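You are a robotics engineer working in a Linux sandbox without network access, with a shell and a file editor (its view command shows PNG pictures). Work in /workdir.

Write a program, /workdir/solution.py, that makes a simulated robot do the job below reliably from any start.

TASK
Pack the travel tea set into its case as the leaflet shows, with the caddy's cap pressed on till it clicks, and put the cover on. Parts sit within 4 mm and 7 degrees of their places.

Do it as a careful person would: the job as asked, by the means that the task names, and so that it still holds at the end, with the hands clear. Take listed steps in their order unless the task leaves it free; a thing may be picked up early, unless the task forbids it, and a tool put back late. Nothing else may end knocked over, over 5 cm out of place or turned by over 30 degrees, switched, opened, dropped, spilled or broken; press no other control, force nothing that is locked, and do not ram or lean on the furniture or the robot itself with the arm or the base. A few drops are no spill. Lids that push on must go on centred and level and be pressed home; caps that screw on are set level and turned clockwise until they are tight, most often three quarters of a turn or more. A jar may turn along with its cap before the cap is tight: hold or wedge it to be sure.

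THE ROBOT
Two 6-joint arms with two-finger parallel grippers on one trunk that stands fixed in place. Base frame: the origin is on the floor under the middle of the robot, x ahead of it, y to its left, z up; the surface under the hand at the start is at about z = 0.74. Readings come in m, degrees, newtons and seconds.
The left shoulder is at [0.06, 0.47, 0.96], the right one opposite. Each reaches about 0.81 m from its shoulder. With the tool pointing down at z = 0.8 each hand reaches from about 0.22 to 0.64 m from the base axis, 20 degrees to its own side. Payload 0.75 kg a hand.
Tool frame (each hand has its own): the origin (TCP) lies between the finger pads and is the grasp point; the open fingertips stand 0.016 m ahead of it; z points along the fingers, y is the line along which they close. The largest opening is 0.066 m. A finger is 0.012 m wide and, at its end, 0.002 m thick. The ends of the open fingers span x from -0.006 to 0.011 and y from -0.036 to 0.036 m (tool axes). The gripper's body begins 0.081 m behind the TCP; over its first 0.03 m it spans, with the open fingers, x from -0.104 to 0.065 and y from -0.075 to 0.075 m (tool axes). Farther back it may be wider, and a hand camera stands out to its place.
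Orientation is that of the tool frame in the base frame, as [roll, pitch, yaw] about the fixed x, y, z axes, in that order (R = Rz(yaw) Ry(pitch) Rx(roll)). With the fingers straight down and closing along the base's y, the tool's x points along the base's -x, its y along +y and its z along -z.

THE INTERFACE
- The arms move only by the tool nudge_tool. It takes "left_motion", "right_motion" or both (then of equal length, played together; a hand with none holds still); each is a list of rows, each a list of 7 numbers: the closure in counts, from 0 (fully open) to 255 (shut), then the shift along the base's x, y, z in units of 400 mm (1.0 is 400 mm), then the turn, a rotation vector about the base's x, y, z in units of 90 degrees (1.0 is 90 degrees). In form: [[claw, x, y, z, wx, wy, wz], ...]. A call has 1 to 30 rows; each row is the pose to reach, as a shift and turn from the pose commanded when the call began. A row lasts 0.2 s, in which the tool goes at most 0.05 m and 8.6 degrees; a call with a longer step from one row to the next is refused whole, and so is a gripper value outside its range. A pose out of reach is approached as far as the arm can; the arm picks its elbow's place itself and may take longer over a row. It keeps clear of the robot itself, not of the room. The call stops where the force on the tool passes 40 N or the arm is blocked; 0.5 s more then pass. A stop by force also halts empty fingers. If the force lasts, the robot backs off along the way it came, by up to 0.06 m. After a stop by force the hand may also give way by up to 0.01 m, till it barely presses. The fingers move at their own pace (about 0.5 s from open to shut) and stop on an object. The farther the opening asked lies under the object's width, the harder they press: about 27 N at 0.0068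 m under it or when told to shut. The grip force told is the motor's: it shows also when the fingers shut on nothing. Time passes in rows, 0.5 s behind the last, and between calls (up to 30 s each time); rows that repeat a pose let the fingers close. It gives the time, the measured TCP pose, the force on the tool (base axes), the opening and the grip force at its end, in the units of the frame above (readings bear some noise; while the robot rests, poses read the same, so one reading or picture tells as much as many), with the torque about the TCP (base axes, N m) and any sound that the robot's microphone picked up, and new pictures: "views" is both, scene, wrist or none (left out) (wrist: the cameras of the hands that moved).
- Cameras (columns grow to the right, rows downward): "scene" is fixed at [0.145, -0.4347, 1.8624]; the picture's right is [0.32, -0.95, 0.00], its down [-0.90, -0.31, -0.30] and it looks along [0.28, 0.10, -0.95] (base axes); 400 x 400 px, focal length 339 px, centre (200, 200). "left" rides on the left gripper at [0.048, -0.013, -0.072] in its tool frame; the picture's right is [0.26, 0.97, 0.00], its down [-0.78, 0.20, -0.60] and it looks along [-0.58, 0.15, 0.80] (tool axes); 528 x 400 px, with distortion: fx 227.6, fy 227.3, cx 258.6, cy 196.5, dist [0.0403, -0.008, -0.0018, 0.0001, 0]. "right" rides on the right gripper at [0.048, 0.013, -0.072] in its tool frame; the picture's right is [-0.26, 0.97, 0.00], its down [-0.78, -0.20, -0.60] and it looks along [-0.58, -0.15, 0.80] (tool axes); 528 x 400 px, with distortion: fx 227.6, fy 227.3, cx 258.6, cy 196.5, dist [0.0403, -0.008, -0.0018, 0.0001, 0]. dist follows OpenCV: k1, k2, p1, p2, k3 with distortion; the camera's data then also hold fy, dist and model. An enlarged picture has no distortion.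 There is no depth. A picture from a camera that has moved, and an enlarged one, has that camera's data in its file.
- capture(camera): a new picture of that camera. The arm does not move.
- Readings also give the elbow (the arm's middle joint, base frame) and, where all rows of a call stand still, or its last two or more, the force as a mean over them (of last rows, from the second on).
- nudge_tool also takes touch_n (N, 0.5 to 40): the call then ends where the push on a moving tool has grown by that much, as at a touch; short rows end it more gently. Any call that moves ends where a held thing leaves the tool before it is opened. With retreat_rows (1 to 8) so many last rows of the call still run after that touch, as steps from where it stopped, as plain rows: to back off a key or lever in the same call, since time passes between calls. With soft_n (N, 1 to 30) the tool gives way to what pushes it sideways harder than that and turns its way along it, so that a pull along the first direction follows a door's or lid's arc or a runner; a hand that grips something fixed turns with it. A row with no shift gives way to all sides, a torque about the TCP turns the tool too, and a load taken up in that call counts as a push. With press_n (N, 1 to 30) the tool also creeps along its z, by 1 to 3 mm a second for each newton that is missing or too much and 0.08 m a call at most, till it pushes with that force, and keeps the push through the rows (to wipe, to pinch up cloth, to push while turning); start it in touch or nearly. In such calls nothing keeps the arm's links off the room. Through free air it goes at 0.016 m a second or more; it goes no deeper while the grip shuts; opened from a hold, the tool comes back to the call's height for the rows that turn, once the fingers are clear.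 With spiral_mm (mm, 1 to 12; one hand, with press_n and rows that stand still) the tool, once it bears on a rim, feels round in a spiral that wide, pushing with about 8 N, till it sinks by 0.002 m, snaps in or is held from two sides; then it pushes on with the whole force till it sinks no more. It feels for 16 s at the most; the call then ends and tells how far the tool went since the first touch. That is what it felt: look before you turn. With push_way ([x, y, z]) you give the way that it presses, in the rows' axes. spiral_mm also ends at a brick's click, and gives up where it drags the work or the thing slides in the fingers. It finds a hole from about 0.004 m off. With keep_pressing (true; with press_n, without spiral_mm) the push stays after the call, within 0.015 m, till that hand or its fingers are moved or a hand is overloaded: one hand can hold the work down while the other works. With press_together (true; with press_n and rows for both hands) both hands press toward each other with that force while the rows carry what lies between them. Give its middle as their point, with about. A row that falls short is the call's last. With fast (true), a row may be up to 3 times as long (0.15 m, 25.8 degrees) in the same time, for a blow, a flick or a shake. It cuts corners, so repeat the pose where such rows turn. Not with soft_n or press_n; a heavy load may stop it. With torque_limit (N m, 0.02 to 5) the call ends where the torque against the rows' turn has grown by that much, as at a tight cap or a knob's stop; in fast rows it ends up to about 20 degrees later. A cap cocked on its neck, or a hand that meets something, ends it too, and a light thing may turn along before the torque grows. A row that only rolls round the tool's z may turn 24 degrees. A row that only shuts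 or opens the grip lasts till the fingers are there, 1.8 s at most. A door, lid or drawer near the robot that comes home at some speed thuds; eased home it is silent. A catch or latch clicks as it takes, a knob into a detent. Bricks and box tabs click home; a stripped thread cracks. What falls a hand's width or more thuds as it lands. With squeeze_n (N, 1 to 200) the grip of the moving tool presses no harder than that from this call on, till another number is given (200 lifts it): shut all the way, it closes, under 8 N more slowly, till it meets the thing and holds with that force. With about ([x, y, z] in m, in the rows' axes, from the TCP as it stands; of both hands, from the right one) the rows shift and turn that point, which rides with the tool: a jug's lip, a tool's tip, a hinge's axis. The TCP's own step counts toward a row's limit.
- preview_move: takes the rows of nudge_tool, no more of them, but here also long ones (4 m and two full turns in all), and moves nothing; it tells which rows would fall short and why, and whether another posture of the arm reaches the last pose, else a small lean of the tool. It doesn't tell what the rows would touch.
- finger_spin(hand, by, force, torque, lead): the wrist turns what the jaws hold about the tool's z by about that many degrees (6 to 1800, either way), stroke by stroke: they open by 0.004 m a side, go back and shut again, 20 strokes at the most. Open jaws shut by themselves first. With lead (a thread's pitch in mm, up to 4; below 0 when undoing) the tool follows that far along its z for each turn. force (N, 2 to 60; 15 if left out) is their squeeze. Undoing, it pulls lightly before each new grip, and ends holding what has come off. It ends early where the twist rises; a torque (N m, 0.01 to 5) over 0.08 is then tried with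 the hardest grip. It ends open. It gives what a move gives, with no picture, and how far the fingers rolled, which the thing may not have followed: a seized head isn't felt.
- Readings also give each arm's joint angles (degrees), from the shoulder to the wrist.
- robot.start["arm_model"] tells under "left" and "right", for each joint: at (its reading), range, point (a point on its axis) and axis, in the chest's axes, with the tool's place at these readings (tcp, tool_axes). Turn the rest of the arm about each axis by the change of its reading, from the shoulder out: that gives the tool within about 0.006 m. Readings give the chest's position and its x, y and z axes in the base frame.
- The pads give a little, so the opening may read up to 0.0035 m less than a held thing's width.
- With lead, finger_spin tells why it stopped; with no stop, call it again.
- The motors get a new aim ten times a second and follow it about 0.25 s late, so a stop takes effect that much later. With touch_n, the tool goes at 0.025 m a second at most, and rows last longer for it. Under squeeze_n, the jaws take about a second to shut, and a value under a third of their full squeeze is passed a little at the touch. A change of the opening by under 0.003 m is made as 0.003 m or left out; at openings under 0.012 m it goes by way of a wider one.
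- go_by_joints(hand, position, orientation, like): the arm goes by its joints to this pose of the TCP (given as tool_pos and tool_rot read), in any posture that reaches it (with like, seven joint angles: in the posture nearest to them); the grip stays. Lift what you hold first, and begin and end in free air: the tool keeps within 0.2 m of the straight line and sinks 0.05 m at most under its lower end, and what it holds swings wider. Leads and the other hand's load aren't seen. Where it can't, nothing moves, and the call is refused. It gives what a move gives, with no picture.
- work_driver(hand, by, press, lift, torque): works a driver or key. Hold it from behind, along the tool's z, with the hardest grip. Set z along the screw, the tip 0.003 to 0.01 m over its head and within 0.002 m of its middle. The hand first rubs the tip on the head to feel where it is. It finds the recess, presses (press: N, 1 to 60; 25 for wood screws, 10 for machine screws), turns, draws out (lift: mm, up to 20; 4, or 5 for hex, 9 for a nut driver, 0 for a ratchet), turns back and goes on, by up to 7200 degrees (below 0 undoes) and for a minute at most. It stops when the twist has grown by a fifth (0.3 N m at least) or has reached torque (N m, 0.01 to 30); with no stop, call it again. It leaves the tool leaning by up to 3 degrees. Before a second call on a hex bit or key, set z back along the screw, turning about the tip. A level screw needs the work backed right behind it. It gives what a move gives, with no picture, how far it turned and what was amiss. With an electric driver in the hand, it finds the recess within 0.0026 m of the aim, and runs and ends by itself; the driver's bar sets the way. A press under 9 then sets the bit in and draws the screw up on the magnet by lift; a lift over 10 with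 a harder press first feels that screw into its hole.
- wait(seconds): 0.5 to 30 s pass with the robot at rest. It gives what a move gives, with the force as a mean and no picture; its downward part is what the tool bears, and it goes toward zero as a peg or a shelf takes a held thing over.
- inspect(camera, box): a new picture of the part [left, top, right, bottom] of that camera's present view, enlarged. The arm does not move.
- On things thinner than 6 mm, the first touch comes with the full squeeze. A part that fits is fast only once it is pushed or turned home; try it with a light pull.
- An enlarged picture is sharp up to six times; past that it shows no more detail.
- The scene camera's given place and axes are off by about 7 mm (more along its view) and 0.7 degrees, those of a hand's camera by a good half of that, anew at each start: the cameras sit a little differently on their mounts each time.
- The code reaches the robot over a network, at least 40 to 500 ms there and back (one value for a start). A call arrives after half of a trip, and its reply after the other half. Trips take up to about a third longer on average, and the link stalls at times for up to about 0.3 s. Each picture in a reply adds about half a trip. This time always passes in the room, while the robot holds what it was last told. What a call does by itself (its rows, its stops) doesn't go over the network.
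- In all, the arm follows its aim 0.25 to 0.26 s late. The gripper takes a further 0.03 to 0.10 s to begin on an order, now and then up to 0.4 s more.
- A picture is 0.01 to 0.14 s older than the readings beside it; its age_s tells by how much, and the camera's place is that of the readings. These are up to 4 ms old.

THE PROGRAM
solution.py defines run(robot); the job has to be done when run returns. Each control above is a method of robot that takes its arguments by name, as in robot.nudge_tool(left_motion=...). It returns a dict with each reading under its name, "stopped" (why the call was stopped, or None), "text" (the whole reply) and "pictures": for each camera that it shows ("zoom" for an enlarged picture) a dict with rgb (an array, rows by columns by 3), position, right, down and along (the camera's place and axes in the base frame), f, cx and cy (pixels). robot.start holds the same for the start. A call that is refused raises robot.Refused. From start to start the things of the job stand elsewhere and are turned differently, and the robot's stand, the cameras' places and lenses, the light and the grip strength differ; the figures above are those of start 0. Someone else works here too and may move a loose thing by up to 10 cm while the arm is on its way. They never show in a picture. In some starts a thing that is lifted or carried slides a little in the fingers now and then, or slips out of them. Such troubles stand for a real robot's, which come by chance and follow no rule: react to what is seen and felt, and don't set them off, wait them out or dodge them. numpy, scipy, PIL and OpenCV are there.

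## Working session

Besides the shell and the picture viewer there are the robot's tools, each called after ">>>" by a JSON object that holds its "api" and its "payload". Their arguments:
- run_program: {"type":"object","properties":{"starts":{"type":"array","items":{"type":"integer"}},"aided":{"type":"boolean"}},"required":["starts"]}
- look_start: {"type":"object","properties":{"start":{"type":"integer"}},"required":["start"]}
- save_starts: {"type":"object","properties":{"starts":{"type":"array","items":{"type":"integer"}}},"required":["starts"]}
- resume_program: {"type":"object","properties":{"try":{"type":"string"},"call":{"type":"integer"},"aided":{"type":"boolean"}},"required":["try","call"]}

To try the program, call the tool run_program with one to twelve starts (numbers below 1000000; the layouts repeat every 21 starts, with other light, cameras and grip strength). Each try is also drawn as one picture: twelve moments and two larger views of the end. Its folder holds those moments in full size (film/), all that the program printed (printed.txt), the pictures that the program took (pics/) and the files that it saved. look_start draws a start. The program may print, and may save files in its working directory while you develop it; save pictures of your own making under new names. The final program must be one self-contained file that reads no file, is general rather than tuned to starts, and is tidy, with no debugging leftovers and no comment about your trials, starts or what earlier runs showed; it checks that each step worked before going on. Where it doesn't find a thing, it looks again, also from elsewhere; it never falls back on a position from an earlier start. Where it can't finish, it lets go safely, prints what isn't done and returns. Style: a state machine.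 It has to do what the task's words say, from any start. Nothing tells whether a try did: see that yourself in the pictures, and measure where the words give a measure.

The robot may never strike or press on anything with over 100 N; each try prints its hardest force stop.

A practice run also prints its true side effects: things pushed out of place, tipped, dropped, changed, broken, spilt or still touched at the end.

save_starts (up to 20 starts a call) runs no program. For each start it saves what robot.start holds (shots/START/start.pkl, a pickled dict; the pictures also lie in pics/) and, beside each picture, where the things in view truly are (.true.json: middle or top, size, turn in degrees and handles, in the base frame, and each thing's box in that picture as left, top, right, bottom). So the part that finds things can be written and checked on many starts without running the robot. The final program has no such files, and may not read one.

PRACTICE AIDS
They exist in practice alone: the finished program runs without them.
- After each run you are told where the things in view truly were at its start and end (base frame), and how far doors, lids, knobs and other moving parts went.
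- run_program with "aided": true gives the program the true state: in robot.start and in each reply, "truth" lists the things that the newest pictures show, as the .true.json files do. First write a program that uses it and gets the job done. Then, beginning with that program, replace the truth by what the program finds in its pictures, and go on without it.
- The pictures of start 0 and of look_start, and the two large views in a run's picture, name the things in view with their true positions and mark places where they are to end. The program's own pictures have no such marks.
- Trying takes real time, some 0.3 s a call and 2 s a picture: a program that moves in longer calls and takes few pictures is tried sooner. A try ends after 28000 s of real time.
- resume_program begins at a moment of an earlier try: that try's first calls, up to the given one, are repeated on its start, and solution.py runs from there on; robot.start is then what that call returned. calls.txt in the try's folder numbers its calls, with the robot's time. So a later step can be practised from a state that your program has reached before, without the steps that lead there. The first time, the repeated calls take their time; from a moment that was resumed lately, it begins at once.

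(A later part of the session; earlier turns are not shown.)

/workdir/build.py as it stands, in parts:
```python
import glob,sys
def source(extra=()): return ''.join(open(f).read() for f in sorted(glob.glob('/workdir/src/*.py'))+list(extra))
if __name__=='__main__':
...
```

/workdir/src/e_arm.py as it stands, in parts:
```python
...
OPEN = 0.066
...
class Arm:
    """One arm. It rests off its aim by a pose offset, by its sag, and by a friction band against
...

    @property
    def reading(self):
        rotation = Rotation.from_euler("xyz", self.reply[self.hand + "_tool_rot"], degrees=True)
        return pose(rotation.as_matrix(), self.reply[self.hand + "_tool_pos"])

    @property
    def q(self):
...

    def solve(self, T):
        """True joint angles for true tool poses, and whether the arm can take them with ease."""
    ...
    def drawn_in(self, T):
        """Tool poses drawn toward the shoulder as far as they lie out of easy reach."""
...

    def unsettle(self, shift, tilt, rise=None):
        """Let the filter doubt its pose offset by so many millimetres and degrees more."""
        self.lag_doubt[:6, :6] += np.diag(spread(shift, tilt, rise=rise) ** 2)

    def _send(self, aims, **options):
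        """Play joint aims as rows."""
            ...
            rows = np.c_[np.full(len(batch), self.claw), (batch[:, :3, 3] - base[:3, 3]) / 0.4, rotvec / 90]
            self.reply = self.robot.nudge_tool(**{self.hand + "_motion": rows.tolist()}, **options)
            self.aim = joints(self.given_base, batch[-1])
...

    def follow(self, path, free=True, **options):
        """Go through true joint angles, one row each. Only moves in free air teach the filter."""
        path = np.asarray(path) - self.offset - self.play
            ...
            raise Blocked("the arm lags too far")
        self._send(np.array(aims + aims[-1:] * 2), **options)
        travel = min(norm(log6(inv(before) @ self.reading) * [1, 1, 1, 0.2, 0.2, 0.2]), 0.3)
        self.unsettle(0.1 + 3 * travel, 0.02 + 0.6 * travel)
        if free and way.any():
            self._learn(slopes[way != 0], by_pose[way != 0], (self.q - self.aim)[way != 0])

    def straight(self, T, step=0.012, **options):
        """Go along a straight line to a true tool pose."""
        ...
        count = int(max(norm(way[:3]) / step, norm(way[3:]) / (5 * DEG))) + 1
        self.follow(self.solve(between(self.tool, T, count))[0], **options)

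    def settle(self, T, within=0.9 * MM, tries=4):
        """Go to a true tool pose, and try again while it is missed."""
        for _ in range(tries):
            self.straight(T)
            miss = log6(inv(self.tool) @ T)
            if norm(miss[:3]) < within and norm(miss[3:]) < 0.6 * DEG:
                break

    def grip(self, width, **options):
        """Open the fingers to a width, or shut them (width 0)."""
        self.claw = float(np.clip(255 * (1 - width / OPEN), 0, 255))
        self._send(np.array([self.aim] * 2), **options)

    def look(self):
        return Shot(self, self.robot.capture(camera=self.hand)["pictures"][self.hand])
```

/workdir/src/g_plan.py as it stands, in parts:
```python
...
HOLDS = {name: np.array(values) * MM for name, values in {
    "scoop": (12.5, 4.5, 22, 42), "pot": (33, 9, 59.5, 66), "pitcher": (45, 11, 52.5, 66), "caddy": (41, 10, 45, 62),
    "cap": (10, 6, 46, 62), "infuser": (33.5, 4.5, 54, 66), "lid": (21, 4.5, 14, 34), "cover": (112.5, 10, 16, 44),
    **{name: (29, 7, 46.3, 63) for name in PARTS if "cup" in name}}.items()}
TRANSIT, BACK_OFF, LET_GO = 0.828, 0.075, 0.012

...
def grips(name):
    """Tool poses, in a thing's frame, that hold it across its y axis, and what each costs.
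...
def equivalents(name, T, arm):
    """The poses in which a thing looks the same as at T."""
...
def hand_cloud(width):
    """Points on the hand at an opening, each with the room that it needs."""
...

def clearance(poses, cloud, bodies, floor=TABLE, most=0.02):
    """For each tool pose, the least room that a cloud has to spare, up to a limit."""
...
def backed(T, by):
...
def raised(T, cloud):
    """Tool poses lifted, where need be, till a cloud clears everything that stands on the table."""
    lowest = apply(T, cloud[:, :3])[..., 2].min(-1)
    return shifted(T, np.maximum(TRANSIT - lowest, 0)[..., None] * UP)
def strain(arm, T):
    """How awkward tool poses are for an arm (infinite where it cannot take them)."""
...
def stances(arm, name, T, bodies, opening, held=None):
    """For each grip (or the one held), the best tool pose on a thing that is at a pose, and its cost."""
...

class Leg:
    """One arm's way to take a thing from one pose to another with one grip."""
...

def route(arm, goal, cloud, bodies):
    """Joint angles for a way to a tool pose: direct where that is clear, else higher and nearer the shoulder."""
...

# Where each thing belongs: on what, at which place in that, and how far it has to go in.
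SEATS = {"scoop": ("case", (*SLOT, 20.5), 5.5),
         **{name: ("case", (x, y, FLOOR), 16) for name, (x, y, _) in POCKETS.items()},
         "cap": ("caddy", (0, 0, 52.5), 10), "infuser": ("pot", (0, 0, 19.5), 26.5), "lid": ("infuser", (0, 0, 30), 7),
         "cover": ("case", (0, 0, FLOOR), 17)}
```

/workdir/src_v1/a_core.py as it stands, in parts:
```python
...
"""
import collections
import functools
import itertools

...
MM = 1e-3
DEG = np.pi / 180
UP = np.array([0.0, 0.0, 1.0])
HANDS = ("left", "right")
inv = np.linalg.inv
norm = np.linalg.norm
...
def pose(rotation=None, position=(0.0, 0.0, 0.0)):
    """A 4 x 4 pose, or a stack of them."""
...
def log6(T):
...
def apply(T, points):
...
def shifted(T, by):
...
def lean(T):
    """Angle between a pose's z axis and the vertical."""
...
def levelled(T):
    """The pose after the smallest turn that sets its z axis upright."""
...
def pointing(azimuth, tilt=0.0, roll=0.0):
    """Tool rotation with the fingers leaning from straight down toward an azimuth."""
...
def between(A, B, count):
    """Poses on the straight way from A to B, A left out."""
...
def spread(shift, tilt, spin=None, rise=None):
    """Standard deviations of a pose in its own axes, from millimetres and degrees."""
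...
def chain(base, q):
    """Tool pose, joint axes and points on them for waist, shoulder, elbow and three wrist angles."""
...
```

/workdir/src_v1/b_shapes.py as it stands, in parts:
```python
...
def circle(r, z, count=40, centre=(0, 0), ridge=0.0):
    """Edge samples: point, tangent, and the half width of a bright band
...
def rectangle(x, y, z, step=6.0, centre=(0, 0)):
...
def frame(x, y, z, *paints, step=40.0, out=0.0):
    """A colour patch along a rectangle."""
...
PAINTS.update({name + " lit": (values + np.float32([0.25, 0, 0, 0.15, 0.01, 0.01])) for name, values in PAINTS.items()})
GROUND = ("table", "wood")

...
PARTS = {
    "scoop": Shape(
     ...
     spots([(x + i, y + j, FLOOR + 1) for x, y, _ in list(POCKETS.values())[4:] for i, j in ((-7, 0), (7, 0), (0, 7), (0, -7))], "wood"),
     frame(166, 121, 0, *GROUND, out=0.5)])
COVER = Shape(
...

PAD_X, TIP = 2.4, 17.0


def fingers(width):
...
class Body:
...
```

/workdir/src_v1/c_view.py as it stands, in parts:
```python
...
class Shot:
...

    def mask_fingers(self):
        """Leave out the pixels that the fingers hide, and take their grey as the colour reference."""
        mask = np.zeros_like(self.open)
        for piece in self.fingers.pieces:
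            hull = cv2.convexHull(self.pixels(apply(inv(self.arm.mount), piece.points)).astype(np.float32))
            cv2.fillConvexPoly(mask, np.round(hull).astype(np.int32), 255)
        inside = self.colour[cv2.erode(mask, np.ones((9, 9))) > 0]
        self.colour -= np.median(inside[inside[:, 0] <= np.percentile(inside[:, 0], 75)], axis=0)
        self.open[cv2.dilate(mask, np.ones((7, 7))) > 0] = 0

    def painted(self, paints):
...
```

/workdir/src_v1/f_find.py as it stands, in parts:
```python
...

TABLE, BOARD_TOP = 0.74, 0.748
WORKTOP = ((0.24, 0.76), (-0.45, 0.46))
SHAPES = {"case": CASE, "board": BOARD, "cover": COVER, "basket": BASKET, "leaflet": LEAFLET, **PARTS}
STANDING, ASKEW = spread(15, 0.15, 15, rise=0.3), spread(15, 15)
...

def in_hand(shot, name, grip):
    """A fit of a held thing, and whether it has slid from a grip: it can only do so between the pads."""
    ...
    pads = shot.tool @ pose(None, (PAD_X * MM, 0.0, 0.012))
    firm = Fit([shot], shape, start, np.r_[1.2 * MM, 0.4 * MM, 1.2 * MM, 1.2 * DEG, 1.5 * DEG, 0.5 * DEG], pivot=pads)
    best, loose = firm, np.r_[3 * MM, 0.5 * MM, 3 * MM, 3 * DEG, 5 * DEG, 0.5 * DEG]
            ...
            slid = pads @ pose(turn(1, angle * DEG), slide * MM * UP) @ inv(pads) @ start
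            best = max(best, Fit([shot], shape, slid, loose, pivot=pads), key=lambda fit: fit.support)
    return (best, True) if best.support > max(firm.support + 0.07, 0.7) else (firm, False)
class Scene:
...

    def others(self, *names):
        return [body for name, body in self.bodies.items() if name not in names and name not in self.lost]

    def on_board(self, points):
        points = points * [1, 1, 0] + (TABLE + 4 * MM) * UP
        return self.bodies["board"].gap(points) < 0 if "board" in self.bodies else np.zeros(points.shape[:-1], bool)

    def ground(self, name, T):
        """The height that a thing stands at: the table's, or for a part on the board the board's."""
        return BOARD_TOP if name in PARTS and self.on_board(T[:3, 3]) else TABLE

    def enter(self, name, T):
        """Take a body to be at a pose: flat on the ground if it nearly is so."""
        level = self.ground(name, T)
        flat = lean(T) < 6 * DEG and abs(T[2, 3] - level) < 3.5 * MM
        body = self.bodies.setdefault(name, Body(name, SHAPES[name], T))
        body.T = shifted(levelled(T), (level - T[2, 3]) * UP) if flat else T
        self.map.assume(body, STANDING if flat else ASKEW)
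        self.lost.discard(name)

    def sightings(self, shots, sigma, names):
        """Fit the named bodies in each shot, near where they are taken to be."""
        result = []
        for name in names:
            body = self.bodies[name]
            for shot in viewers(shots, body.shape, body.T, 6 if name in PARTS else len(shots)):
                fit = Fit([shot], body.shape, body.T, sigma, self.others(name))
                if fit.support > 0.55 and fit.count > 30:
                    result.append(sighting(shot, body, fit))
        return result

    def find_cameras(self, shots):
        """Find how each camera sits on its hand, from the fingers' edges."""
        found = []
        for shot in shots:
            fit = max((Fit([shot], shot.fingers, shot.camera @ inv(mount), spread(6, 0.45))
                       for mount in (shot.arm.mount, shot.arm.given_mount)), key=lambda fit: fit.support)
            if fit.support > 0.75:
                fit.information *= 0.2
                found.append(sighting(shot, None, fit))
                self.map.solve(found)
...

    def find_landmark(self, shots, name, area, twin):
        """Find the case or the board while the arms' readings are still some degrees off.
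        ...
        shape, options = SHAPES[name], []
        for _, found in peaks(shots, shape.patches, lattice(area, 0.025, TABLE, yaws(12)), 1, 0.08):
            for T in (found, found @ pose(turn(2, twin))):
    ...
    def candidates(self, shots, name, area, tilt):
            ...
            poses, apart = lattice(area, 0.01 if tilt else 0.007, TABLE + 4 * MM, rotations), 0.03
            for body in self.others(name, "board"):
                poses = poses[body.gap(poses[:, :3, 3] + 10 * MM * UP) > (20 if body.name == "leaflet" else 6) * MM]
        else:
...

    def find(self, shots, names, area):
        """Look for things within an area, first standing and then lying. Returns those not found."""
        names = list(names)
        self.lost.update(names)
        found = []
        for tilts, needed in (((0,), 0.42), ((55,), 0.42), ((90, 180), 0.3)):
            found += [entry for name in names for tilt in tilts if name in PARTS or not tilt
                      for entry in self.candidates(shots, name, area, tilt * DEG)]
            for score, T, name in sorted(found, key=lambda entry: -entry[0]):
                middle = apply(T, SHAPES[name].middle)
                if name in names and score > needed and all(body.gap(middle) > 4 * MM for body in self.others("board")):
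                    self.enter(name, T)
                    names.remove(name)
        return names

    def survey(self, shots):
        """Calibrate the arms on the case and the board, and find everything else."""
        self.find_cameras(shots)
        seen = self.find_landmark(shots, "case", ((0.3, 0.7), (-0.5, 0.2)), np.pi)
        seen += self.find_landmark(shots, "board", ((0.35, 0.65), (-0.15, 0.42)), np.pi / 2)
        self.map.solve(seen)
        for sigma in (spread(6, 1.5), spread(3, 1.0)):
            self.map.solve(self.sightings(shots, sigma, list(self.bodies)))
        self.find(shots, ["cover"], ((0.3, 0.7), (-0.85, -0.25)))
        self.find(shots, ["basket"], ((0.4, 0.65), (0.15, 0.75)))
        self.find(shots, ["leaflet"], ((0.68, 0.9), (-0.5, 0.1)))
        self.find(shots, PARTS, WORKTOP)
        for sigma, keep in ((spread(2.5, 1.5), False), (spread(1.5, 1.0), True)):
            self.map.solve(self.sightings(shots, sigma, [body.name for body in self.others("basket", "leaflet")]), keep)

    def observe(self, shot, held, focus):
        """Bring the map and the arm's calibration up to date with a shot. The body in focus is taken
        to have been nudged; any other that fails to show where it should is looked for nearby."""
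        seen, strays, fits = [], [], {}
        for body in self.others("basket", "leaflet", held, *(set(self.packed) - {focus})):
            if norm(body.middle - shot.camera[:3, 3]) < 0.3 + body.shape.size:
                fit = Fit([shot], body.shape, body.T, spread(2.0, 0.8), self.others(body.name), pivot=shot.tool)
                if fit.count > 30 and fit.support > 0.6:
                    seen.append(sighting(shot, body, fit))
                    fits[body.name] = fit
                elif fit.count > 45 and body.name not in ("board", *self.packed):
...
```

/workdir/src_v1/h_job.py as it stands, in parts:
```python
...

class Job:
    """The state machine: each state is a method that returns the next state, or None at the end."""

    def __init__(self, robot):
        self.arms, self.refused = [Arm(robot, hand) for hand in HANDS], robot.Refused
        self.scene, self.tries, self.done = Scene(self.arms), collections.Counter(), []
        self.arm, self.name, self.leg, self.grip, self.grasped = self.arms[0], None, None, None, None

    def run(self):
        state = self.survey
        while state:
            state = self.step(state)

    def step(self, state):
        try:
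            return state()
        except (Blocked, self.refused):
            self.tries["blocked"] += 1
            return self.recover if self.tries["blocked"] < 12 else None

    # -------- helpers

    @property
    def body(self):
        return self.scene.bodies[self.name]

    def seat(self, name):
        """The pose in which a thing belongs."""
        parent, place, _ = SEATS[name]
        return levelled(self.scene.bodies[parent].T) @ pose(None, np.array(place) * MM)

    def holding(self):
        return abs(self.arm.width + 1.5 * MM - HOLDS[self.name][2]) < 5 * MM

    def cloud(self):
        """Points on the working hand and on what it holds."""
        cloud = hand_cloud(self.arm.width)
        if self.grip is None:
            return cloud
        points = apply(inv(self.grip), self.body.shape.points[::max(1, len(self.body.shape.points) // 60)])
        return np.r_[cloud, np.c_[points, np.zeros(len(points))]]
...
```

```bash
cd /workdir/tools; python - <<'E'
from ed import sub
# ---- shapes
sub('src/b_shapes.py','GROUND = ("table", "wood")','GROUND = ("table", "wood", "foam")')
sub('src/b_shapes.py','frame(166, 121, 0, *GROUND, out=0.5)','frame(166, 121, 0, "table", "wood", out=0.5)')
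s=open('/workdir/src/g_plan.py').read(); i=s.index('# Where each thing belongs'); seats=s[i:].rstrip()
open('/workdir/src/g_plan.py','w').write(s[:i])
sub('src/b_shapes.py','\nPAD_X, TIP =','\n'+seats+'\n\nPAD_X, TIP =')
# ---- view
sub('src/c_view.py','''    def mask_fingers(self):
        """Leave out the pixels that the fingers hide, and take their grey as the colour reference."""
        mask = np.zeros_like(self.open)
        for piece in self.fingers.pieces:
            hull = cv2.convexHull(self.pixels(apply(inv(self.arm.mount), piece.points)).astype(np.float32))
            cv2.fillConvexPoly(mask, np.round(hull).astype(np.int32), 255)
        inside = self.colour[cv2.erode(mask, np.ones((9, 9))) > 0]
        self.colour -= np.median(inside[inside[:, 0] <= np.percentile(inside[:, 0], 75)], axis=0)
        self.open[cv2.dilate(mask, np.ones((7, 7))) > 0] = 0
''','''    def mask(self, shape, T):
        """Leave out the pixels that a shape hides, and return them."""
        mask = np.zeros_like(self.open)
        for piece in shape.pieces:
            hull = cv2.convexHull(self.pixels(apply(inv(self.camera) @ T, piece.points)).astype(np.float32))
            cv2.fillConvexPoly(mask, np.round(hull).astype(np.int32), 255)
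        self.open[cv2.dilate(mask, np.ones((7, 7))) > 0] = 0
        return mask

    def mask_fingers(self):
        """Leave out the fingers, and take their grey as the colour reference."""
        inside = self.colour[cv2.erode(self.mask(self.fingers, self.tool), np.ones((9, 9))) > 0]
        self.colour -= np.median(inside[inside[:, 0] <= np.percentile(inside[:, 0], 75)], axis=0)
''')
# ---- arm
sub('src/e_arm.py','''    def follow(self, path, free=True, **options):
        """Go through true joint angles, one row each. Only moves in free air teach the filter."""''','''    def follow(self, path, learn=np.inf):
        """Go through true joint angles, one row each. A miss of more than learn is put down
        to a contact, and does not teach the filter."""''')
sub('src/e_arm.py','self._send(np.array(aims + aims[-1:] * 2), **options)','self._send(np.array(aims + aims[-1:] * 2))')
sub('src/e_arm.py','if free and way.any():','if way.any() and norm(self.reading[:3, 3] - wanted[-1]) < learn:')
sub('src/e_arm.py','def _send(self, aims, **options):','def _send(self, aims):')
sub('src/e_arm.py','rows.tolist()}, **options)','rows.tolist()})')
sub('src/e_arm.py','''    def straight(self, T, step=0.012, **options):''','''    def straight(self, T, step=0.012, learn=np.inf):''')
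sub('src/e_arm.py','count))[0], **options)','count))[0], learn)')
sub('src/e_arm.py','''    def settle(self, T, within=0.9 * MM, tries=4):
        """Go to a true tool pose, and try again while it is missed."""
        for _ in range(tries):
            self.straight(T)
            miss = log6(inv(self.tool) @ T)
            if norm(miss[:3]) < within and norm(miss[3:]) < 0.6 * DEG:
                break

    def grip(self, width, **options):''','''    def settle(self, T, within, learn=np.inf):
        """Go to a true tool pose, and try again while it is missed. Returns the last miss."""
        for _ in range(4):
            self.straight(T, 0.008, learn)
            miss = log6(inv(self.tool) @ T)
            if norm(miss[:3]) >= learn or norm(miss[:3]) < within and norm(miss[3:]) < 0.8 * DEG:
                break
        return norm(miss[:3])

    def grip(self, width):''')
sub('src/e_arm.py','self._send(np.array([self.aim] * 2), **options)','self._send(np.array([self.aim] * 2))')
sub('src/e_arm.py','''        return Shot(self, self.robot.capture(camera=self.hand)["pictures"][self.hand])''','''        reply = self.robot.capture(camera=self.hand)
        self.heard += str(reply.get("heard", ""))
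        return Shot(self, reply["pictures"][self.hand])''')
sub('src/e_arm.py','''    def solve(self, T):''','''    @property
    def push(self):
        """The force with which the tool presses down, friction included."""
        return self.reply[self.hand + "_contact_force"][2]

    def solve(self, T):''')
sub('src/e_arm.py','''    def unsettle(self, shift, tilt, rise=None):
        """Let the filter doubt its pose offset by so many millimetres and degrees more."""
        self.lag_doubt[:6, :6] += np.diag(spread(shift, tilt, rise=rise) ** 2)

''','')
sub('src/e_arm.py','self.unsettle(0.1 + 3 * travel, 0.02 + 0.6 * travel)','self.lag_doubt[:6, :6] += np.diag(spread(0.1 + 3 * travel, 0.02 + 0.6 * travel) ** 2)')

# ---- scene
f='src/f_find.py'
sub(f,'''TABLE, BOARD_TOP = 0.74, 0.748
WORKTOP = ((0.24, 0.76), (-0.45, 0.46))
''','''TABLE = 0.74
WORKTOP = ((0.24, 0.76), (-0.45, 0.46))
AREAS = {"case": ((0.3, 0.7), (-0.5, 0.2)), "board": ((0.35, 0.65), (-0.15, 0.42)), "cover": ((0.3, 0.7), (-0.85, -0.25)),
         "basket": ((0.4, 0.65), (0.15, 0.75)), "leaflet": ((0.68, 0.9), (-0.5, 0.1))}
''')
sub(f,'def in_hand(shot, name, grip):','def in_hand(shot, name, grip, others):')
sub(f,'1.5 * DEG, 0.5 * DEG], pivot=pads)','1.5 * DEG, 0.5 * DEG], others, pads)')
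sub(f,'Fit([shot], shape, slid, loose, pivot=pads)','Fit([shot], shape, slid, loose, others, pads)')
s=open('/workdir/'+f).read()
a=s.index('    def others(self'); b=s.index('    def sightings(')
s=s[:a]+'''    def others(self, *names):
        gone = self.lost.union(self.packed if "case" in (*names, *self.lost) and "case" in self.lost else ())
        return [body for name, body in self.bodies.items() if name not in names and name not in gone]

    def seat(self, name):
        """The pose in which a thing belongs."""
        parent, place, _ = SEATS[name]
        return levelled(self.bodies[parent].T) @ pose(None, np.array(place) * MM)

    def awaited(self, name):
        """Whether a thing has a seat that is ready for it."""
        return name in SEATS and SEATS[name][0] in ("case", *self.packed) and "case" in self.bodies

    def seated(self, name):
        shape, off = SHAPES[name], inv(self.seat(name)) @ self.bodies[name].T
        return (name not in self.lost and norm(apply(off, shape.middle) - shape.middle) < 3.2 * MM
                and lean(off) < 5.5 * DEG and (shape.round or abs(off[2, 0]) < 1.7 * DEG))

    def pack(self, name):
        """From now on a thing rides with the case."""
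        self.packed[name] = inv(self.bodies["case"].T) @ self.bodies[name].T

    def level(self, points):
        """The height of the table, the board or the case at some places."""
        level = np.full(points.shape[:-1], TABLE)
        for body in self.others(*PARTS, "cover", "basket", "leaflet"):
            level[body.gap(points * [1, 1, 0] + (TABLE + 4 * MM) * UP) < 0] = TABLE + body.shape.height
        return level

    def ground(self, name, T):
        """The height at which a thing would stand at a pose's place."""
        if self.awaited(name) and norm((T - self.seat(name))[:2, 3]) < 5 * MM:
            return self.seat(name)[2, 3]
        return self.level(T[:3, 3]) if name in PARTS else TABLE

    def put(self, name, T, sigma=ASKEW):
        """Take a body to be at a pose, whatever was known of it."""
        body = self.bodies.setdefault(name, Body(name, SHAPES[name], T))
        body.T = T
        self.map.assume(body, sigma)
        self.lost.discard(name)

    def enter(self, name, T):
        """Put a body flat on the ground if it nearly is so, and else as it is."""
        rise = self.ground(name, T) - T[2, 3]
        if lean(T) < 6 * DEG and abs(rise) < 3.5 * MM:
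            self.put(name, shifted(levelled(T), rise * UP), STANDING)
        else:
            self.put(name, T)
        self.carry_along()

    def carry_along(self):
        for name, place in self.packed.items():
            self.put(name, self.bodies["case"].T @ place, spread(0.7, 0.7, 5))

'''+s[b:]
s=s.replace('''        gone = self.lost.union(self.packed if "case" in (*names, *self.lost) and "case" in self.lost else ())
''','''        gone = self.lost.union(self.packed if "case" in self.lost else ())
''')
s=s.replace('def find_landmark(self, shots, name, area, twin):','def find_landmark(self, shots, name, twin):').replace('lattice(area, 0.025, TABLE, yaws(12))','lattice(AREAS[name], 0.025, TABLE, yaws(12))')
s=s.replace('''            for body in self.others(name, "board"):
''','''            if name in self.bodies:
                poses[:, 2, 3] = np.maximum(self.level(poses[:, :3, 3]), poses[:, 2, 3])
            for body in self.others(name, "board"):
''')
a=s.index('    def find(self')
s=s[:a]+'''    def find(self, shots, names, area):
        """Look for things where they were or belong, and then all over an area, standing and lying."""
        names, found = list(names), []
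        self.lost.update(names)
        for name in filter(self.bodies.get, names):
            last = self.bodies[name].T
            guesses = [last] + ([pose(levelled(last)[:3, :3], self.seat(name)[:3, 3])] if self.awaited(name) else [])
            found += [(*self.judge(shots, name, T), name) for T in guesses]
        for tilts, needed in (((), 0.6), ((0,), 0.42), ((55,), 0.42), ((90, 180), 0.3)):
            found += [entry for name in names for tilt in tilts if name in PARTS or not tilt
                      for entry in self.candidates(shots, name, area, tilt * DEG)]
            for score, T, name in sorted(found, key=lambda entry: -entry[0]):
                middle, rivals = apply(T, SHAPES[name].middle), self.others("board", "case", *self.packed)
                if name in names and score > needed and all(body.gap(middle) > 4 * MM for body in rivals):
                    self.enter(name, T)
                    names.remove(name)

    def survey(self, shots):
        """Calibrate the arms on the case and the board, and find everything else."""
        self.find_cameras(shots)
        self.map.solve(self.find_landmark(shots, "case", np.pi) + self.find_landmark(shots, "board", np.pi / 2))
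        if "case" not in self.bodies:
            return
        for sigma in (spread(6, 1.5), spread(3, 1.0)):
            self.map.solve(self.sightings(shots, sigma, list(self.bodies)))
        for name in ("cover", "basket", "leaflet"):
            self.find(shots, [name], AREAS[name])
        self.find(shots, PARTS, WORKTOP)
        for sigma, keep in ((spread(2.5, 1.5), False), (spread(1.5, 1.0), True)):
            self.map.solve(self.sightings(shots, sigma, [body.name for body in self.others("basket", "leaflet")]), keep)

    def observe(self, shot, held, focus):
        """Bring the map and the arm's calibration up to date with a shot, and return the fits made.
        The body in focus may have been nudged; any other that plainly is not where it should be is lost."""
        seen, strays, fits = [], [], {}
        for body in self.others("basket", "leaflet", held, *(set(self.packed) - {focus})):
            if norm(body.middle - shot.camera[:3, 3]) < 0.3 + body.shape.size:
                tries = [(spread(2.0, 0.8), shot.tool)] + [(spread(4, 4), None)] * (body.name == focus and focus in PARTS)
                fit = max((Fit([shot], body.shape, body.T, sigma, self.others(body.name), pivot) for sigma, pivot in tries),
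                          key=lambda fit: fit.support)
                if fit.count > 30 and fit.support > 0.65:
                    seen.append(sighting(shot, body, fit))
                    fits[body.name] = fit
                elif fit.count > 45 and body.name not in ("board", *self.packed):
                    strays.append(body.name)
        for _, body, there, information in seen:
            error = log6(inv(shot.camera @ there) @ body.T)
            if error @ inv(inv(information) + np.diag(spread(1.5, 2.0) ** 2)) @ error > 9:
                self.map.loosen(body, spread(5, 0.0, 3, rise=0.0))
            elif body.name == focus:
                self.map.loosen(body, spread(1.0, 0.0, 0.4, rise=0.0))
        self.map.solve(seen, keep=True)
        shot.arm.play = shot.play
        if focus in self.packed:
            self.pack(focus)
        self.carry_along()
        for name in strays:
            if likeness([shot], SHAPES[name].patches[:-1], self.bodies[name].T[None], self.others(name))[0] < 0.2:
                self.lost.add(name)
        return fits


'''
open('/workdir/'+f,'w').write(s)

# ---- plan
f='src/g_plan.py'; s=open('/workdir/'+f).read()
s=s.replace('lowest = apply(T, cloud[:, :3])[..., 2].min(-1)','lowest = (apply(T, cloud[:, :3])[..., 2] - cloud[:, 3]).min(-1)').replace('TRANSIT, BACK_OFF, LET_GO = 0.828, 0.075, 0.012','TRANSIT, BACK_OFF, LET_GO = 0.826, 0.075, 0.012')
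s=s.replace('''def clearance(poses''','''def load_cloud(shape, grip):
    """Points on a held thing, each with the room that it needs."""
    points = shape.points[::max(1, len(shape.points) // 60)]
    if not shape.round:
        points = np.r_[points, rectangle(*shape.corners[-1, :2] / MM, 0, 20)[:, :3]]
    return np.c_[apply(inv(grip), points), np.full(len(points), 0.12 * shape.radius)]


def clearance(poses''')
a=s.index('class Leg:'); b=s.index('def route(')
s=s[:a]+'''@dataclasses.dataclass
class Leg:
    """One arm's way to take a thing from its origin to a goal (None for its seat) with one grip."""
    cost: float
    name: str
    arm: Arm
    grip: np.ndarray
    origin: np.ndarray
    take: np.ndarray
    goal: np.ndarray
    leave: np.ndarray


def free_spots(scene, name):
    """Poses on flat, open ground between the arms where a part could be set down, with their costs, best first."""
    shape, bodies = SHAPES[name], scene.others("board")
    spots = lattice(((0.31, 0.6), (-0.3, 0.3)), 0.015, TABLE, yaws(360 if shape.round else 30, (0, 180)))
    foot = apply(spots, shape.patches[-1][0] * [1, 1, 0])
    level = scene.level(foot)
    spots[:, 2, 3] = level[:, 0]
    room = np.min([body.gap(foot + 0.012 * UP).min(1) for body in bodies], axis=0)
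    far = np.hypot(spots[:, 0, 3] - 0.06, np.abs(spots[:, 1, 3]) + 0.47)
    costs = np.maximum(far - 0.55, 0) / 0.04 + np.maximum(0.05 - room, 0) / 0.02
    costs[(np.ptp(level, axis=1) > 0) | (room < 0.012) | (foot[..., 0].min(1) < 0.275)] = np.inf
    while np.isfinite(costs.min()):
        spot = spots[costs.argmin()]
        yield spot, costs.min()
        costs[(norm(spots[:, :2, 3] - spot[:2, 3], axis=1) < 0.04) & (np.abs(spots[:, :3, 0] @ spot[:3, 0]) > 0.95)] = np.inf


def plan(scene, arms, name, aside=False):
    """The next leg toward a thing's seat: straight there, or to a free spot from where it goes better.
    To set a part aside is to take it to any free spot."""
    bodies, origin, (_, _, width, opening) = scene.others(name), scene.bodies[name].T, HOLDS[name]

    def table(T, opening):
        return {arm: stances(arm, name, T, bodies, opening) for arm in arms}

    def best(sources, targets, goal):
        arm = min(arms, key=lambda arm: (sources[arm][0] + targets[arm][0]).min())
        costs = sources[arm][0] + targets[arm][0]
        k = costs.argmin()
        return Leg(costs[k], name, arm, grips(name)[0][k], origin, sources[arm][1][k], goal, targets[arm][1][k])

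    sources = table(origin, opening)
    targets = None if aside else table(scene.seat(name), min(width + LET_GO, OPEN))
    legs = [] if aside else [best(sources, targets, None)]
    for count, (spot, cost) in enumerate(itertools.islice(free_spots(scene, name), 30) if name in PARTS else ()):
        least = min((leg.cost for leg in legs), default=np.inf)
        if least < RELAY + cost + 0.5 or (count > 5 and least < 15):
            break
        there = table(spot, opening)
        legs.append(best(sources, there, spot))
        legs[-1].cost += RELAY + 0.3 * cost + (0 if aside else best(there, targets, None).cost)
    return min((leg for leg in legs if np.isfinite(leg.cost)), key=lambda leg: leg.cost, default=None)


def diverted(scene, leg, grip, aside):
    """A leg with a new end that suits the present grip: the seat, else a free spot, else its origin."""
    name = leg.name
    spots = free_spots(scene, name) if name in PARTS and "case" not in scene.lost else ()
    goals = [] if aside else [leg.goal]
    for goal in itertools.chain(goals, (spot for spot, _ in itertools.islice(spots, 30)), [leg.origin]):
        cost, tool = stances(leg.arm, name, scene.seat(name) if goal is None else goal, scene.others(name),
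                             min(HOLDS[name][2] + LET_GO, OPEN), grip)
        if cost[0] < 15:
            return dataclasses.replace(leg, grip=grip, goal=goal, leave=tool[0])
    lowest = [apply(T, SHAPES[name].points)[:, 2].min() for T in (leg.origin, leg.take @ inv(grip))]
    leave = shifted(leg.take, (lowest[0] - lowest[1]) * UP)
    return dataclasses.replace(leg, grip=grip, goal=leave @ inv(grip), leave=leave)


def outlooks(arm, point, bodies):
    """Tool poses from which an arm's camera sees a point from up to three sides, and their cost."""
    radial, tilts = np.arctan2(*(point - arm.base[:3, 3])[1::-1]), np.arange(-10, 51, 10) * DEG
    R = pointing(radial + np.array([[-55], [0], [55]]) * DEG, tilts)
    T = raised(pose(R, point - R @ [-0.06, 0.0, 0.165]), hand_cloud(OPEN))
    costs = strain(arm, T) + (tilts / (40 * DEG)) ** 2
    costs[clearance(T, hand_cloud(OPEN), bodies) < 0.015] = np.inf
    return [row[cost.argmin()] for row, cost in zip(T, costs) if cost.min() < 20], np.minimum(costs.min(1), 20).sum()


'''+s[b:]
s=s.replace('TRANSIT, BACK_OFF, LET_GO = 0.826, 0.075, 0.012','TRANSIT, BACK_OFF, LET_GO = 0.826, 0.075, 0.012\nRELAY = 3.0')
open('/workdir/'+f,'w').write(s.rstrip()+'\n\n\n')
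sub('src/a_core.py','import collections\n','import collections\nimport dataclasses\n')

# ---- job
s=open('/workdir/src/h_job.py').read()
s=s[:s.index('class Job:')]+'''class Job:
    """The state machine: each state is a method that returns the next state, or None at the end."""

    def __init__(self, robot):
        self.arms, self.refused = [Arm(robot, hand) for hand in HANDS], robot.Refused
        self.scene, self.tries, self.done = Scene(self.arms), collections.Counter(), []
        self.arm, self.name, self.leg = self.arms[0], None, None
        # While a thing is held: the tool's pose in its frame as last seen, and as when it last lay firm.
        self.grip = self.grasped = None

    def run(self):
        state = self.survey
        while state:
            state = self.step(state)
        left = [name for name in SEATS if name not in self.done]
        print("Not done: " + ", ".join(left) if left else "The set is packed and covered.")

    def step(self, state):
        try:
            return state()
        except (Blocked, self.refused):
            self.tries["blocked"] += 1
            return self.recover if self.tries["blocked"] < 15 else self.finish if self.tries["blocked"] < 18 else None

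    # -------- the thing in hand

    @property
    def body(self):
        return self.scene.bodies[self.name]

    @property
    def parent(self):
        """What the thing is about to be set on, unless that is a free spot."""
        return SEATS[self.name][0] if self.leg.goal is None else None

    @property
    def depth(self):
        """How far the thing has to go in."""
        return SEATS[self.name][2] * MM if self.parent else 0.0

    def holding(self):
        return abs(self.arm.width + 1.5 * MM - HOLDS[self.name][2]) < 5 * MM

    def slid(self):
        """Whether the grip is no longer the one that the leg was planned for."""
        change = log6(inv(self.leg.grip) @ self.grip)
        return norm(change[:3]) > 7 * MM or norm(change[3:]) > 6 * DEG

    def rest(self):
        """The pose in which the thing is to be left."""
        planned = self.leg.leave @ inv(self.leg.grip)
        if not self.parent:
            return planned
        seat = self.scene.seat(self.name)
        if self.body.shape.round:
            return pose(levelled(planned)[:3, :3], seat[:3, 3])
        return max(equivalents(self.name, seat, self.arm), key=lambda T: T[:3, 0] @ planned[:3, 0])

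    def aim(self, height):
        """The tool pose that holds the thing at a height over its place."""
        return shifted(self.rest(), height * UP) @ self.grip

    def gap(self):
        """How far the highest point of the thing's foot is from being down."""
        off = inv(self.rest()) @ self.arm.tool @ inv(self.grip)
        return off[2, 3] + norm(off[2, :2] * self.body.shape.corners[-1, :2])

    # -------- moving and looking

    def cloud(self):
        """Points on the working hand and on what it holds."""
        cloud = hand_cloud(self.arm.width)
        return cloud if self.grip is None else np.r_[cloud, load_cloud(self.body.shape, self.grip)]

    def lift(self):
        """Take the working hand up till it clears all that stands on the table."""
        T = raised(self.arm.tool, self.cloud())
        if T[2, 3] > self.arm.tool[2, 3] + 3 * MM:
            self.arm.follow(self.arm.solve(self.arm.drawn_in(between(self.arm.tool, T, 9)))[0])

    def travel(self, T):
        """Take the working hand over everything to a tool pose, or to above it."""
        self.lift()
        cloud, bodies = self.cloud(), self.scene.others(None if self.grip is None else self.name)
        self.arm.follow(route(self.arm, self.arm.drawn_in(raised(T, cloud)), cloud, bodies))

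    def park(self, arm):
        self.arm, side = arm, arm.side
        T = pose(pointing(side * 45 * DEG), arm.given_base[:3, 3] + [0.21, side * 0.21, 0.08])
        if norm((arm.tool - T)[:3, 3]) > 0.06:
            self.travel(T)

    def use(self, arm, opening):
        """Get the other arm out of an arm's way, and open this one's fingers."""
        self.park(self.arms[1 - self.arms.index(arm)])
        self.arm = arm
        if abs(arm.width - opening) > 2 * MM:
            self.lift()
            arm.grip(opening)

    def tour(self, count):
        """Take both hands to their viewpoints in turn, a little differently each time."""
        aside = (count + 1) % 3 - 1
        for arm in self.arms:
            self.use(arm, OPEN)
            for x, y, z, azimuth, tilt in VIEWPOINTS[arm.hand]:
                self.travel(pose(pointing((azimuth + 12 * aside) * DEG, tilt * DEG), (x, y + 0.03 * aside, z)))
                yield arm

    def look(self, focus=None):
        """Update the scene and the grip from a new shot. Returns the shot and the fits made in it."""
        shot, scene = self.arm.look(), self.scene
        shot.mask_fingers()
        if self.grip is None:
            return shot, scene.observe(shot, None, focus)
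        fit, slid = in_hand(shot, self.name, self.grasped, scene.others(self.name) if self.name in PARTS else ())
        fits = {self.name: fit} if fit.support > 0.6 else {}
        self.grip = inv(fit.T) @ shot.tool if fits else self.grip
        self.grasped = self.grip if slid else self.grasped
        scene.put(self.name, shot.tool @ inv(self.grip))
        fits.update(scene.observe(shot, self.name, focus))
        shot.mask(self.body.shape, shot.tool @ inv(self.grip))
        return shot, fits

    def confirm(self, name):
        """Look at a thing; if it does not show where it should, look for it round about. Returns
        whether it is still within a few millimetres and degrees of where it was taken to be."""
        before = self.scene.bodies[name].T
        shot, fits = self.look(name)
        if name not in fits:
            self.scene.find([shot], [name], around(before[:3, 3], 0.13))
        change = self.scene.bodies[name].T - before
        turned = change[:3, 2] if SHAPES[name].round else change[:3, :3] * 0.7
        return name not in self.scene.lost and norm(change[:3, 3]) < 0.012 and norm(turned) < 8 * DEG

    def push(self, T):
        """Press down at a tool pose, harder and harder till the cap snaps home, and ease off."""
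        for depth in np.arange(3, 31, 3) * MM:
            if "snap" in self.arm.heard or self.arm.push > 26:
                break
            self.arm.follow(self.arm.solve(shifted(T, -depth * UP)[None])[0], learn=0)
        self.arm.straight(self.arm.tool, learn=0)

    # -------- states

    def survey(self):
        """Find everything from all viewpoints."""
        self.scene = Scene(self.arms)
        self.scene.survey([arm.look() for arm in self.tour(self.tries["survey"])])
        self.tries["survey"] += 1
        return self.select if "case" in self.scene.bodies else self.survey if self.tries["survey"] < 3 else self.finish

    def select(self):
        """Choose the next thing in the leaflet's order, and how to take it."""
        scene, tries = self.scene, self.tries
        step = next(filter(None, ([name for name in step if name not in self.done] for step in STEPS)), [])
        for name in ("case", *SEATS) if step else ():
            if name in scene.lost and tries["search", name] < (6 if name in ("case", *step) else 2):
                self.name = name
                return self.search
        ready = [name for name in step if name not in scene.lost and tries[name] < 9]
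        if not ready or "case" in scene.lost:
            return self.finish
        for name in ready:
            if scene.seated(name):
                self.name = name
                return self.accept
        self.leg = plan(scene, self.arms, self.name) if self.name in ready else None
        self.leg = self.leg or min(filter(None, (plan(scene, self.arms, name) for name in ready)),
                                   key=lambda leg: leg.cost, default=None)
        self.name = self.leg.name if self.leg else ready[0]
        tries[self.name] += 1
        if not self.leg:
            return self.make_room
        return self.preview if self.parent and self.name in ("cap", "lid", "cover") else self.approach

    def make_room(self):
        """No grip will do: look at the thing afresh, and the next time move a neighbour away."""
        scene, places = self.scene, np.array([self.body.middle, self.scene.seat(self.name)[:3, 3]])
        self.tries["room"] += 1
        if self.tries["room"] % 2:
            scene.lost.add(self.name)
            return self.select
        apart = {body.name: norm(places - body.middle, axis=1).min()
                 for body in scene.others(self.name, *scene.packed) if body.name in PARTS}
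        near = sorted((name for name in apart if apart[name] < 0.15), key=apart.get)
        self.leg = next(filter(None, (plan(scene, self.arms, name, aside=True) for name in near)), None)
        self.name = self.leg.name if self.leg else self.name
        return self.approach if self.leg else self.select

    def search(self):
        """Look for a lost thing round where it was, and every other time from all viewpoints."""
        scene, name, shots = self.scene, self.name, []
        self.tries["search", name] += 1
        if name in scene.bodies and self.tries["search", name] % 2:
            point = self.body.middle * [1, 1, 0] + (TABLE + 0.02) * UP
            options = {arm: outlooks(arm, point, scene.others()) for arm in self.arms}
            self.use(min(options, key=lambda arm: options[arm][1]), OPEN)
            for T in options[self.arm][0]:
                self.travel(T)
                shots.append(self.look()[0])
            area = around(point, 0.16)
        else:
            shots = [self.look()[0] for _ in self.tour(self.tries["search", name] // 2)]
            area = AREAS.get(name, WORKTOP)
        scene.find(shots, scene.lost.intersection(PARTS) if name in PARTS else [name], area)
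        if name not in scene.lost:
            self.tries["search", name] += self.tries["search", name] % 2
        return self.select

    def preview(self):
        """Look at a seat that the thing will hide, from where the hand will be."""
        self.use(self.leg.arm, OPEN)
        self.travel(shifted(self.leg.leave, (self.depth + 0.02) * UP))
        if not self.confirm("case"):
            return self.select
        if self.parent != "case":
            self.look(self.parent)
        return self.approach

    def approach(self):
        """Bring the open fingers round the thing, looking at it on the way."""
        leg, arm, (_, depth, _, opening) = self.leg, self.leg.arm, HOLDS[self.name]
        hold = inv(leg.origin) @ leg.take

        def take():
            if not self.body.shape.round:
                return self.body.T @ hold
            swing = Rotation.from_rotvec(np.cross(leg.origin[:3, 2], self.body.T[:3, 2])).as_matrix()
            return pose(swing @ leg.origin[:3, :3], self.body.T[:3, 3]) @ hold

        self.use(arm, opening)
        self.travel(backed(take(), BACK_OFF))
        for by in (BACK_OFF, 0.03):
            arm.straight(arm.drawn_in(backed(take(), by)))
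            if not self.confirm(self.name):
                return self.select
        leg.take, leg.origin = take(), self.body.T
        arm.settle(backed(leg.take, depth + 0.01), 1.2 * MM)
        return self.grasp if arm.settle(leg.take, 1.8 * MM, learn=4.5 * MM) < 4.5 * MM else self.withdraw

    def grasp(self):
        grip = pinched(self.name, self.leg.grip @ inv(self.leg.take) @ self.arm.tool)
        self.arm.grip(0.0)
        if not self.holding():
            self.arm.grip(HOLDS[self.name][3])
            return self.withdraw
        self.grip = self.grasped = grip
        return self.carry

    def withdraw(self):
        """Back off from a grasp that did not come about."""
        self.arm.straight(self.arm.drawn_in(backed(self.arm.tool, BACK_OFF)), learn=0)
        self.confirm(self.name)
        return self.select

    def carry(self):
        """Lift the thing, see how it lies in the fingers, and take it over its place."""
        self.lift()
        self.look()
        if self.slid():
            self.leg = diverted(self.scene, self.leg, self.grip, aside=False)
        self.travel(self.aim(0.0))
        return self.line_up if self.holding() else self.recover

    def line_up(self):
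        """Bring the thing down to just over its place by eye."""
        arm, scene, before = self.arm, self.scene, self.scene.bodies["case"].T
        for height in (22 * MM, 7 * MM, None) if self.parent else (12 * MM, None):
            shot, fits = self.look(self.parent)
            if self.parent and self.name in PARTS and not {"case", self.parent} & set(fits):
                scene.find([shot], ["case"], around(before[:3, 3], 0.13))
            if self.parent and ("case" in scene.lost or self.name not in fits):
                return self.retry
            if self.slid() or norm((scene.bodies["case"].T - before)[:3, 3]) > 0.012:
                self.leg = diverted(scene, self.leg, self.grip, aside=False)
                return self.carry
            if height:
                arm.straight(arm.drawn_in(self.aim(self.depth + height)))
        return self.insert if self.parent else self.set_down

    def set_down(self):
        """Lower the thing onto a free spot till it stands."""
        for height in (6 * MM, -1.5 * MM):
            self.arm.straight(self.aim(height), 0.004, learn=0)
            if self.arm.tool[2, 3] > self.aim(height)[2, 3] + 4 * MM:
                break
        return self.release

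    def insert(self):
        """Lower the thing into its seat. Where it meets a rim, circle on that to find the way in."""
        arm, depth = self.arm, self.depth
        arm.heard = ""
        arm.settle(self.aim(depth + 3.5 * MM), 0.9 * MM)
        for radius in (0.0, 1.7, 3.2):
            entry = self.aim(max(depth - 7 * MM, -2 * MM))
            if radius:
                arm.follow(arm.solve(pose(None, circle(radius, 0, 14)[:, :3]) @ entry)[0], learn=0)
            arm.straight(entry, 0.004, learn=0)
            if self.gap() < depth - 3 * MM:
                arm.straight(self.aim(-2 * MM), 0.004, learn=0)
                self.look(self.parent)
                if self.gap() < max(2.8 * MM, 0.35 * depth):
                    if self.name == "cap":
                        self.push(self.aim(0.0))
                    return self.release
        return self.release if "snap" in arm.heard else self.retry

    def retry(self):
        """The thing has not gone in: try again, and every third time set it aside for a new grip."""
        self.tries["retry", self.name] += 1
        if self.tries["retry", self.name] % 3 == 0 or "case" in self.scene.lost:
            self.leg = diverted(self.scene, self.leg, self.grip, aside=True)
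        return self.carry

    def release(self):
        arm = self.arm
        self.scene.put(self.name, arm.tool @ inv(self.grip))
        if not self.parent:
            self.scene.enter(self.name, self.body.T)
        arm.straight(arm.tool, learn=0)
        self.grip = None
        arm.grip(min(HOLDS[self.name][2] + LET_GO, OPEN))
        arm.straight(arm.drawn_in(backed(arm.tool, 0.05)), 0.008, learn=0)
        return self.check

    def check(self):
        """See where the thing has come to rest."""
        self.confirm(self.name)
        if self.name == "cap" and "snap" in self.arm.heard:
            self.scene.put(self.name, self.scene.seat(self.name))
        return self.select

    def accept(self):
        """A thing sits where it belongs. The cap also has to have snapped home."""
        if self.name == "cap" and not any("snap" in arm.heard for arm in self.arms) and self.tries["press"] < 2:
            return self.press
        self.scene.pack(self.name)
        self.done.append(self.name)
        return self.select

    def press(self):
        """Push the cap home with the shut fingertips."""
        arm, R = self.leg.arm, self.leg.leave[:3, :3]
        corner = np.array([PAD_X - 5.1 * np.clip(R[2, 0] / 0.1, -1, 1), 0.0, TIP]) * MM
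        touch = pose(R, apply(self.body.T, self.body.shape.height * UP) - R @ corner)
        self.tries["press"] += 1
        self.use(arm, 0.0)
        self.travel(shifted(touch, 0.02 * UP))
        arm.settle(shifted(touch, 5 * MM * UP), 1.2 * MM)
        self.push(touch)
        arm.straight(arm.drawn_in(shifted(touch, 0.04 * UP)), learn=0)
        arm.grip(OPEN)
        return self.check

    def recover(self):
        """After a stop: rise, and go on with what is in the hand, or look for what has left it."""
        if self.grip is not None and not self.holding():
            self.scene.put(self.name, self.arm.tool @ inv(self.grip))
            self.scene.lost.add(self.name)
            self.grip = None
        self.lift()
        if self.grip is not None:
            return self.retry
        return self.select if "case" in self.scene.bodies else self.survey

    def finish(self):
        """Put back whatever is still held, and take both hands clear."""
        if self.grip is not None:
            self.travel(self.leg.take)
            self.arm.straight(self.leg.take, 0.006, learn=0)
            self.grip = None
            self.arm.grip(OPEN)
        for arm in sorted(self.arms, key=lambda arm: arm is not self.arm):
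            self.park(arm)


def run(robot):
    Job(robot).run()


'''
open('/workdir/src/h_job.py','w').write(s)
E
cd ..; python build.py
```

```text
1774 lines
```

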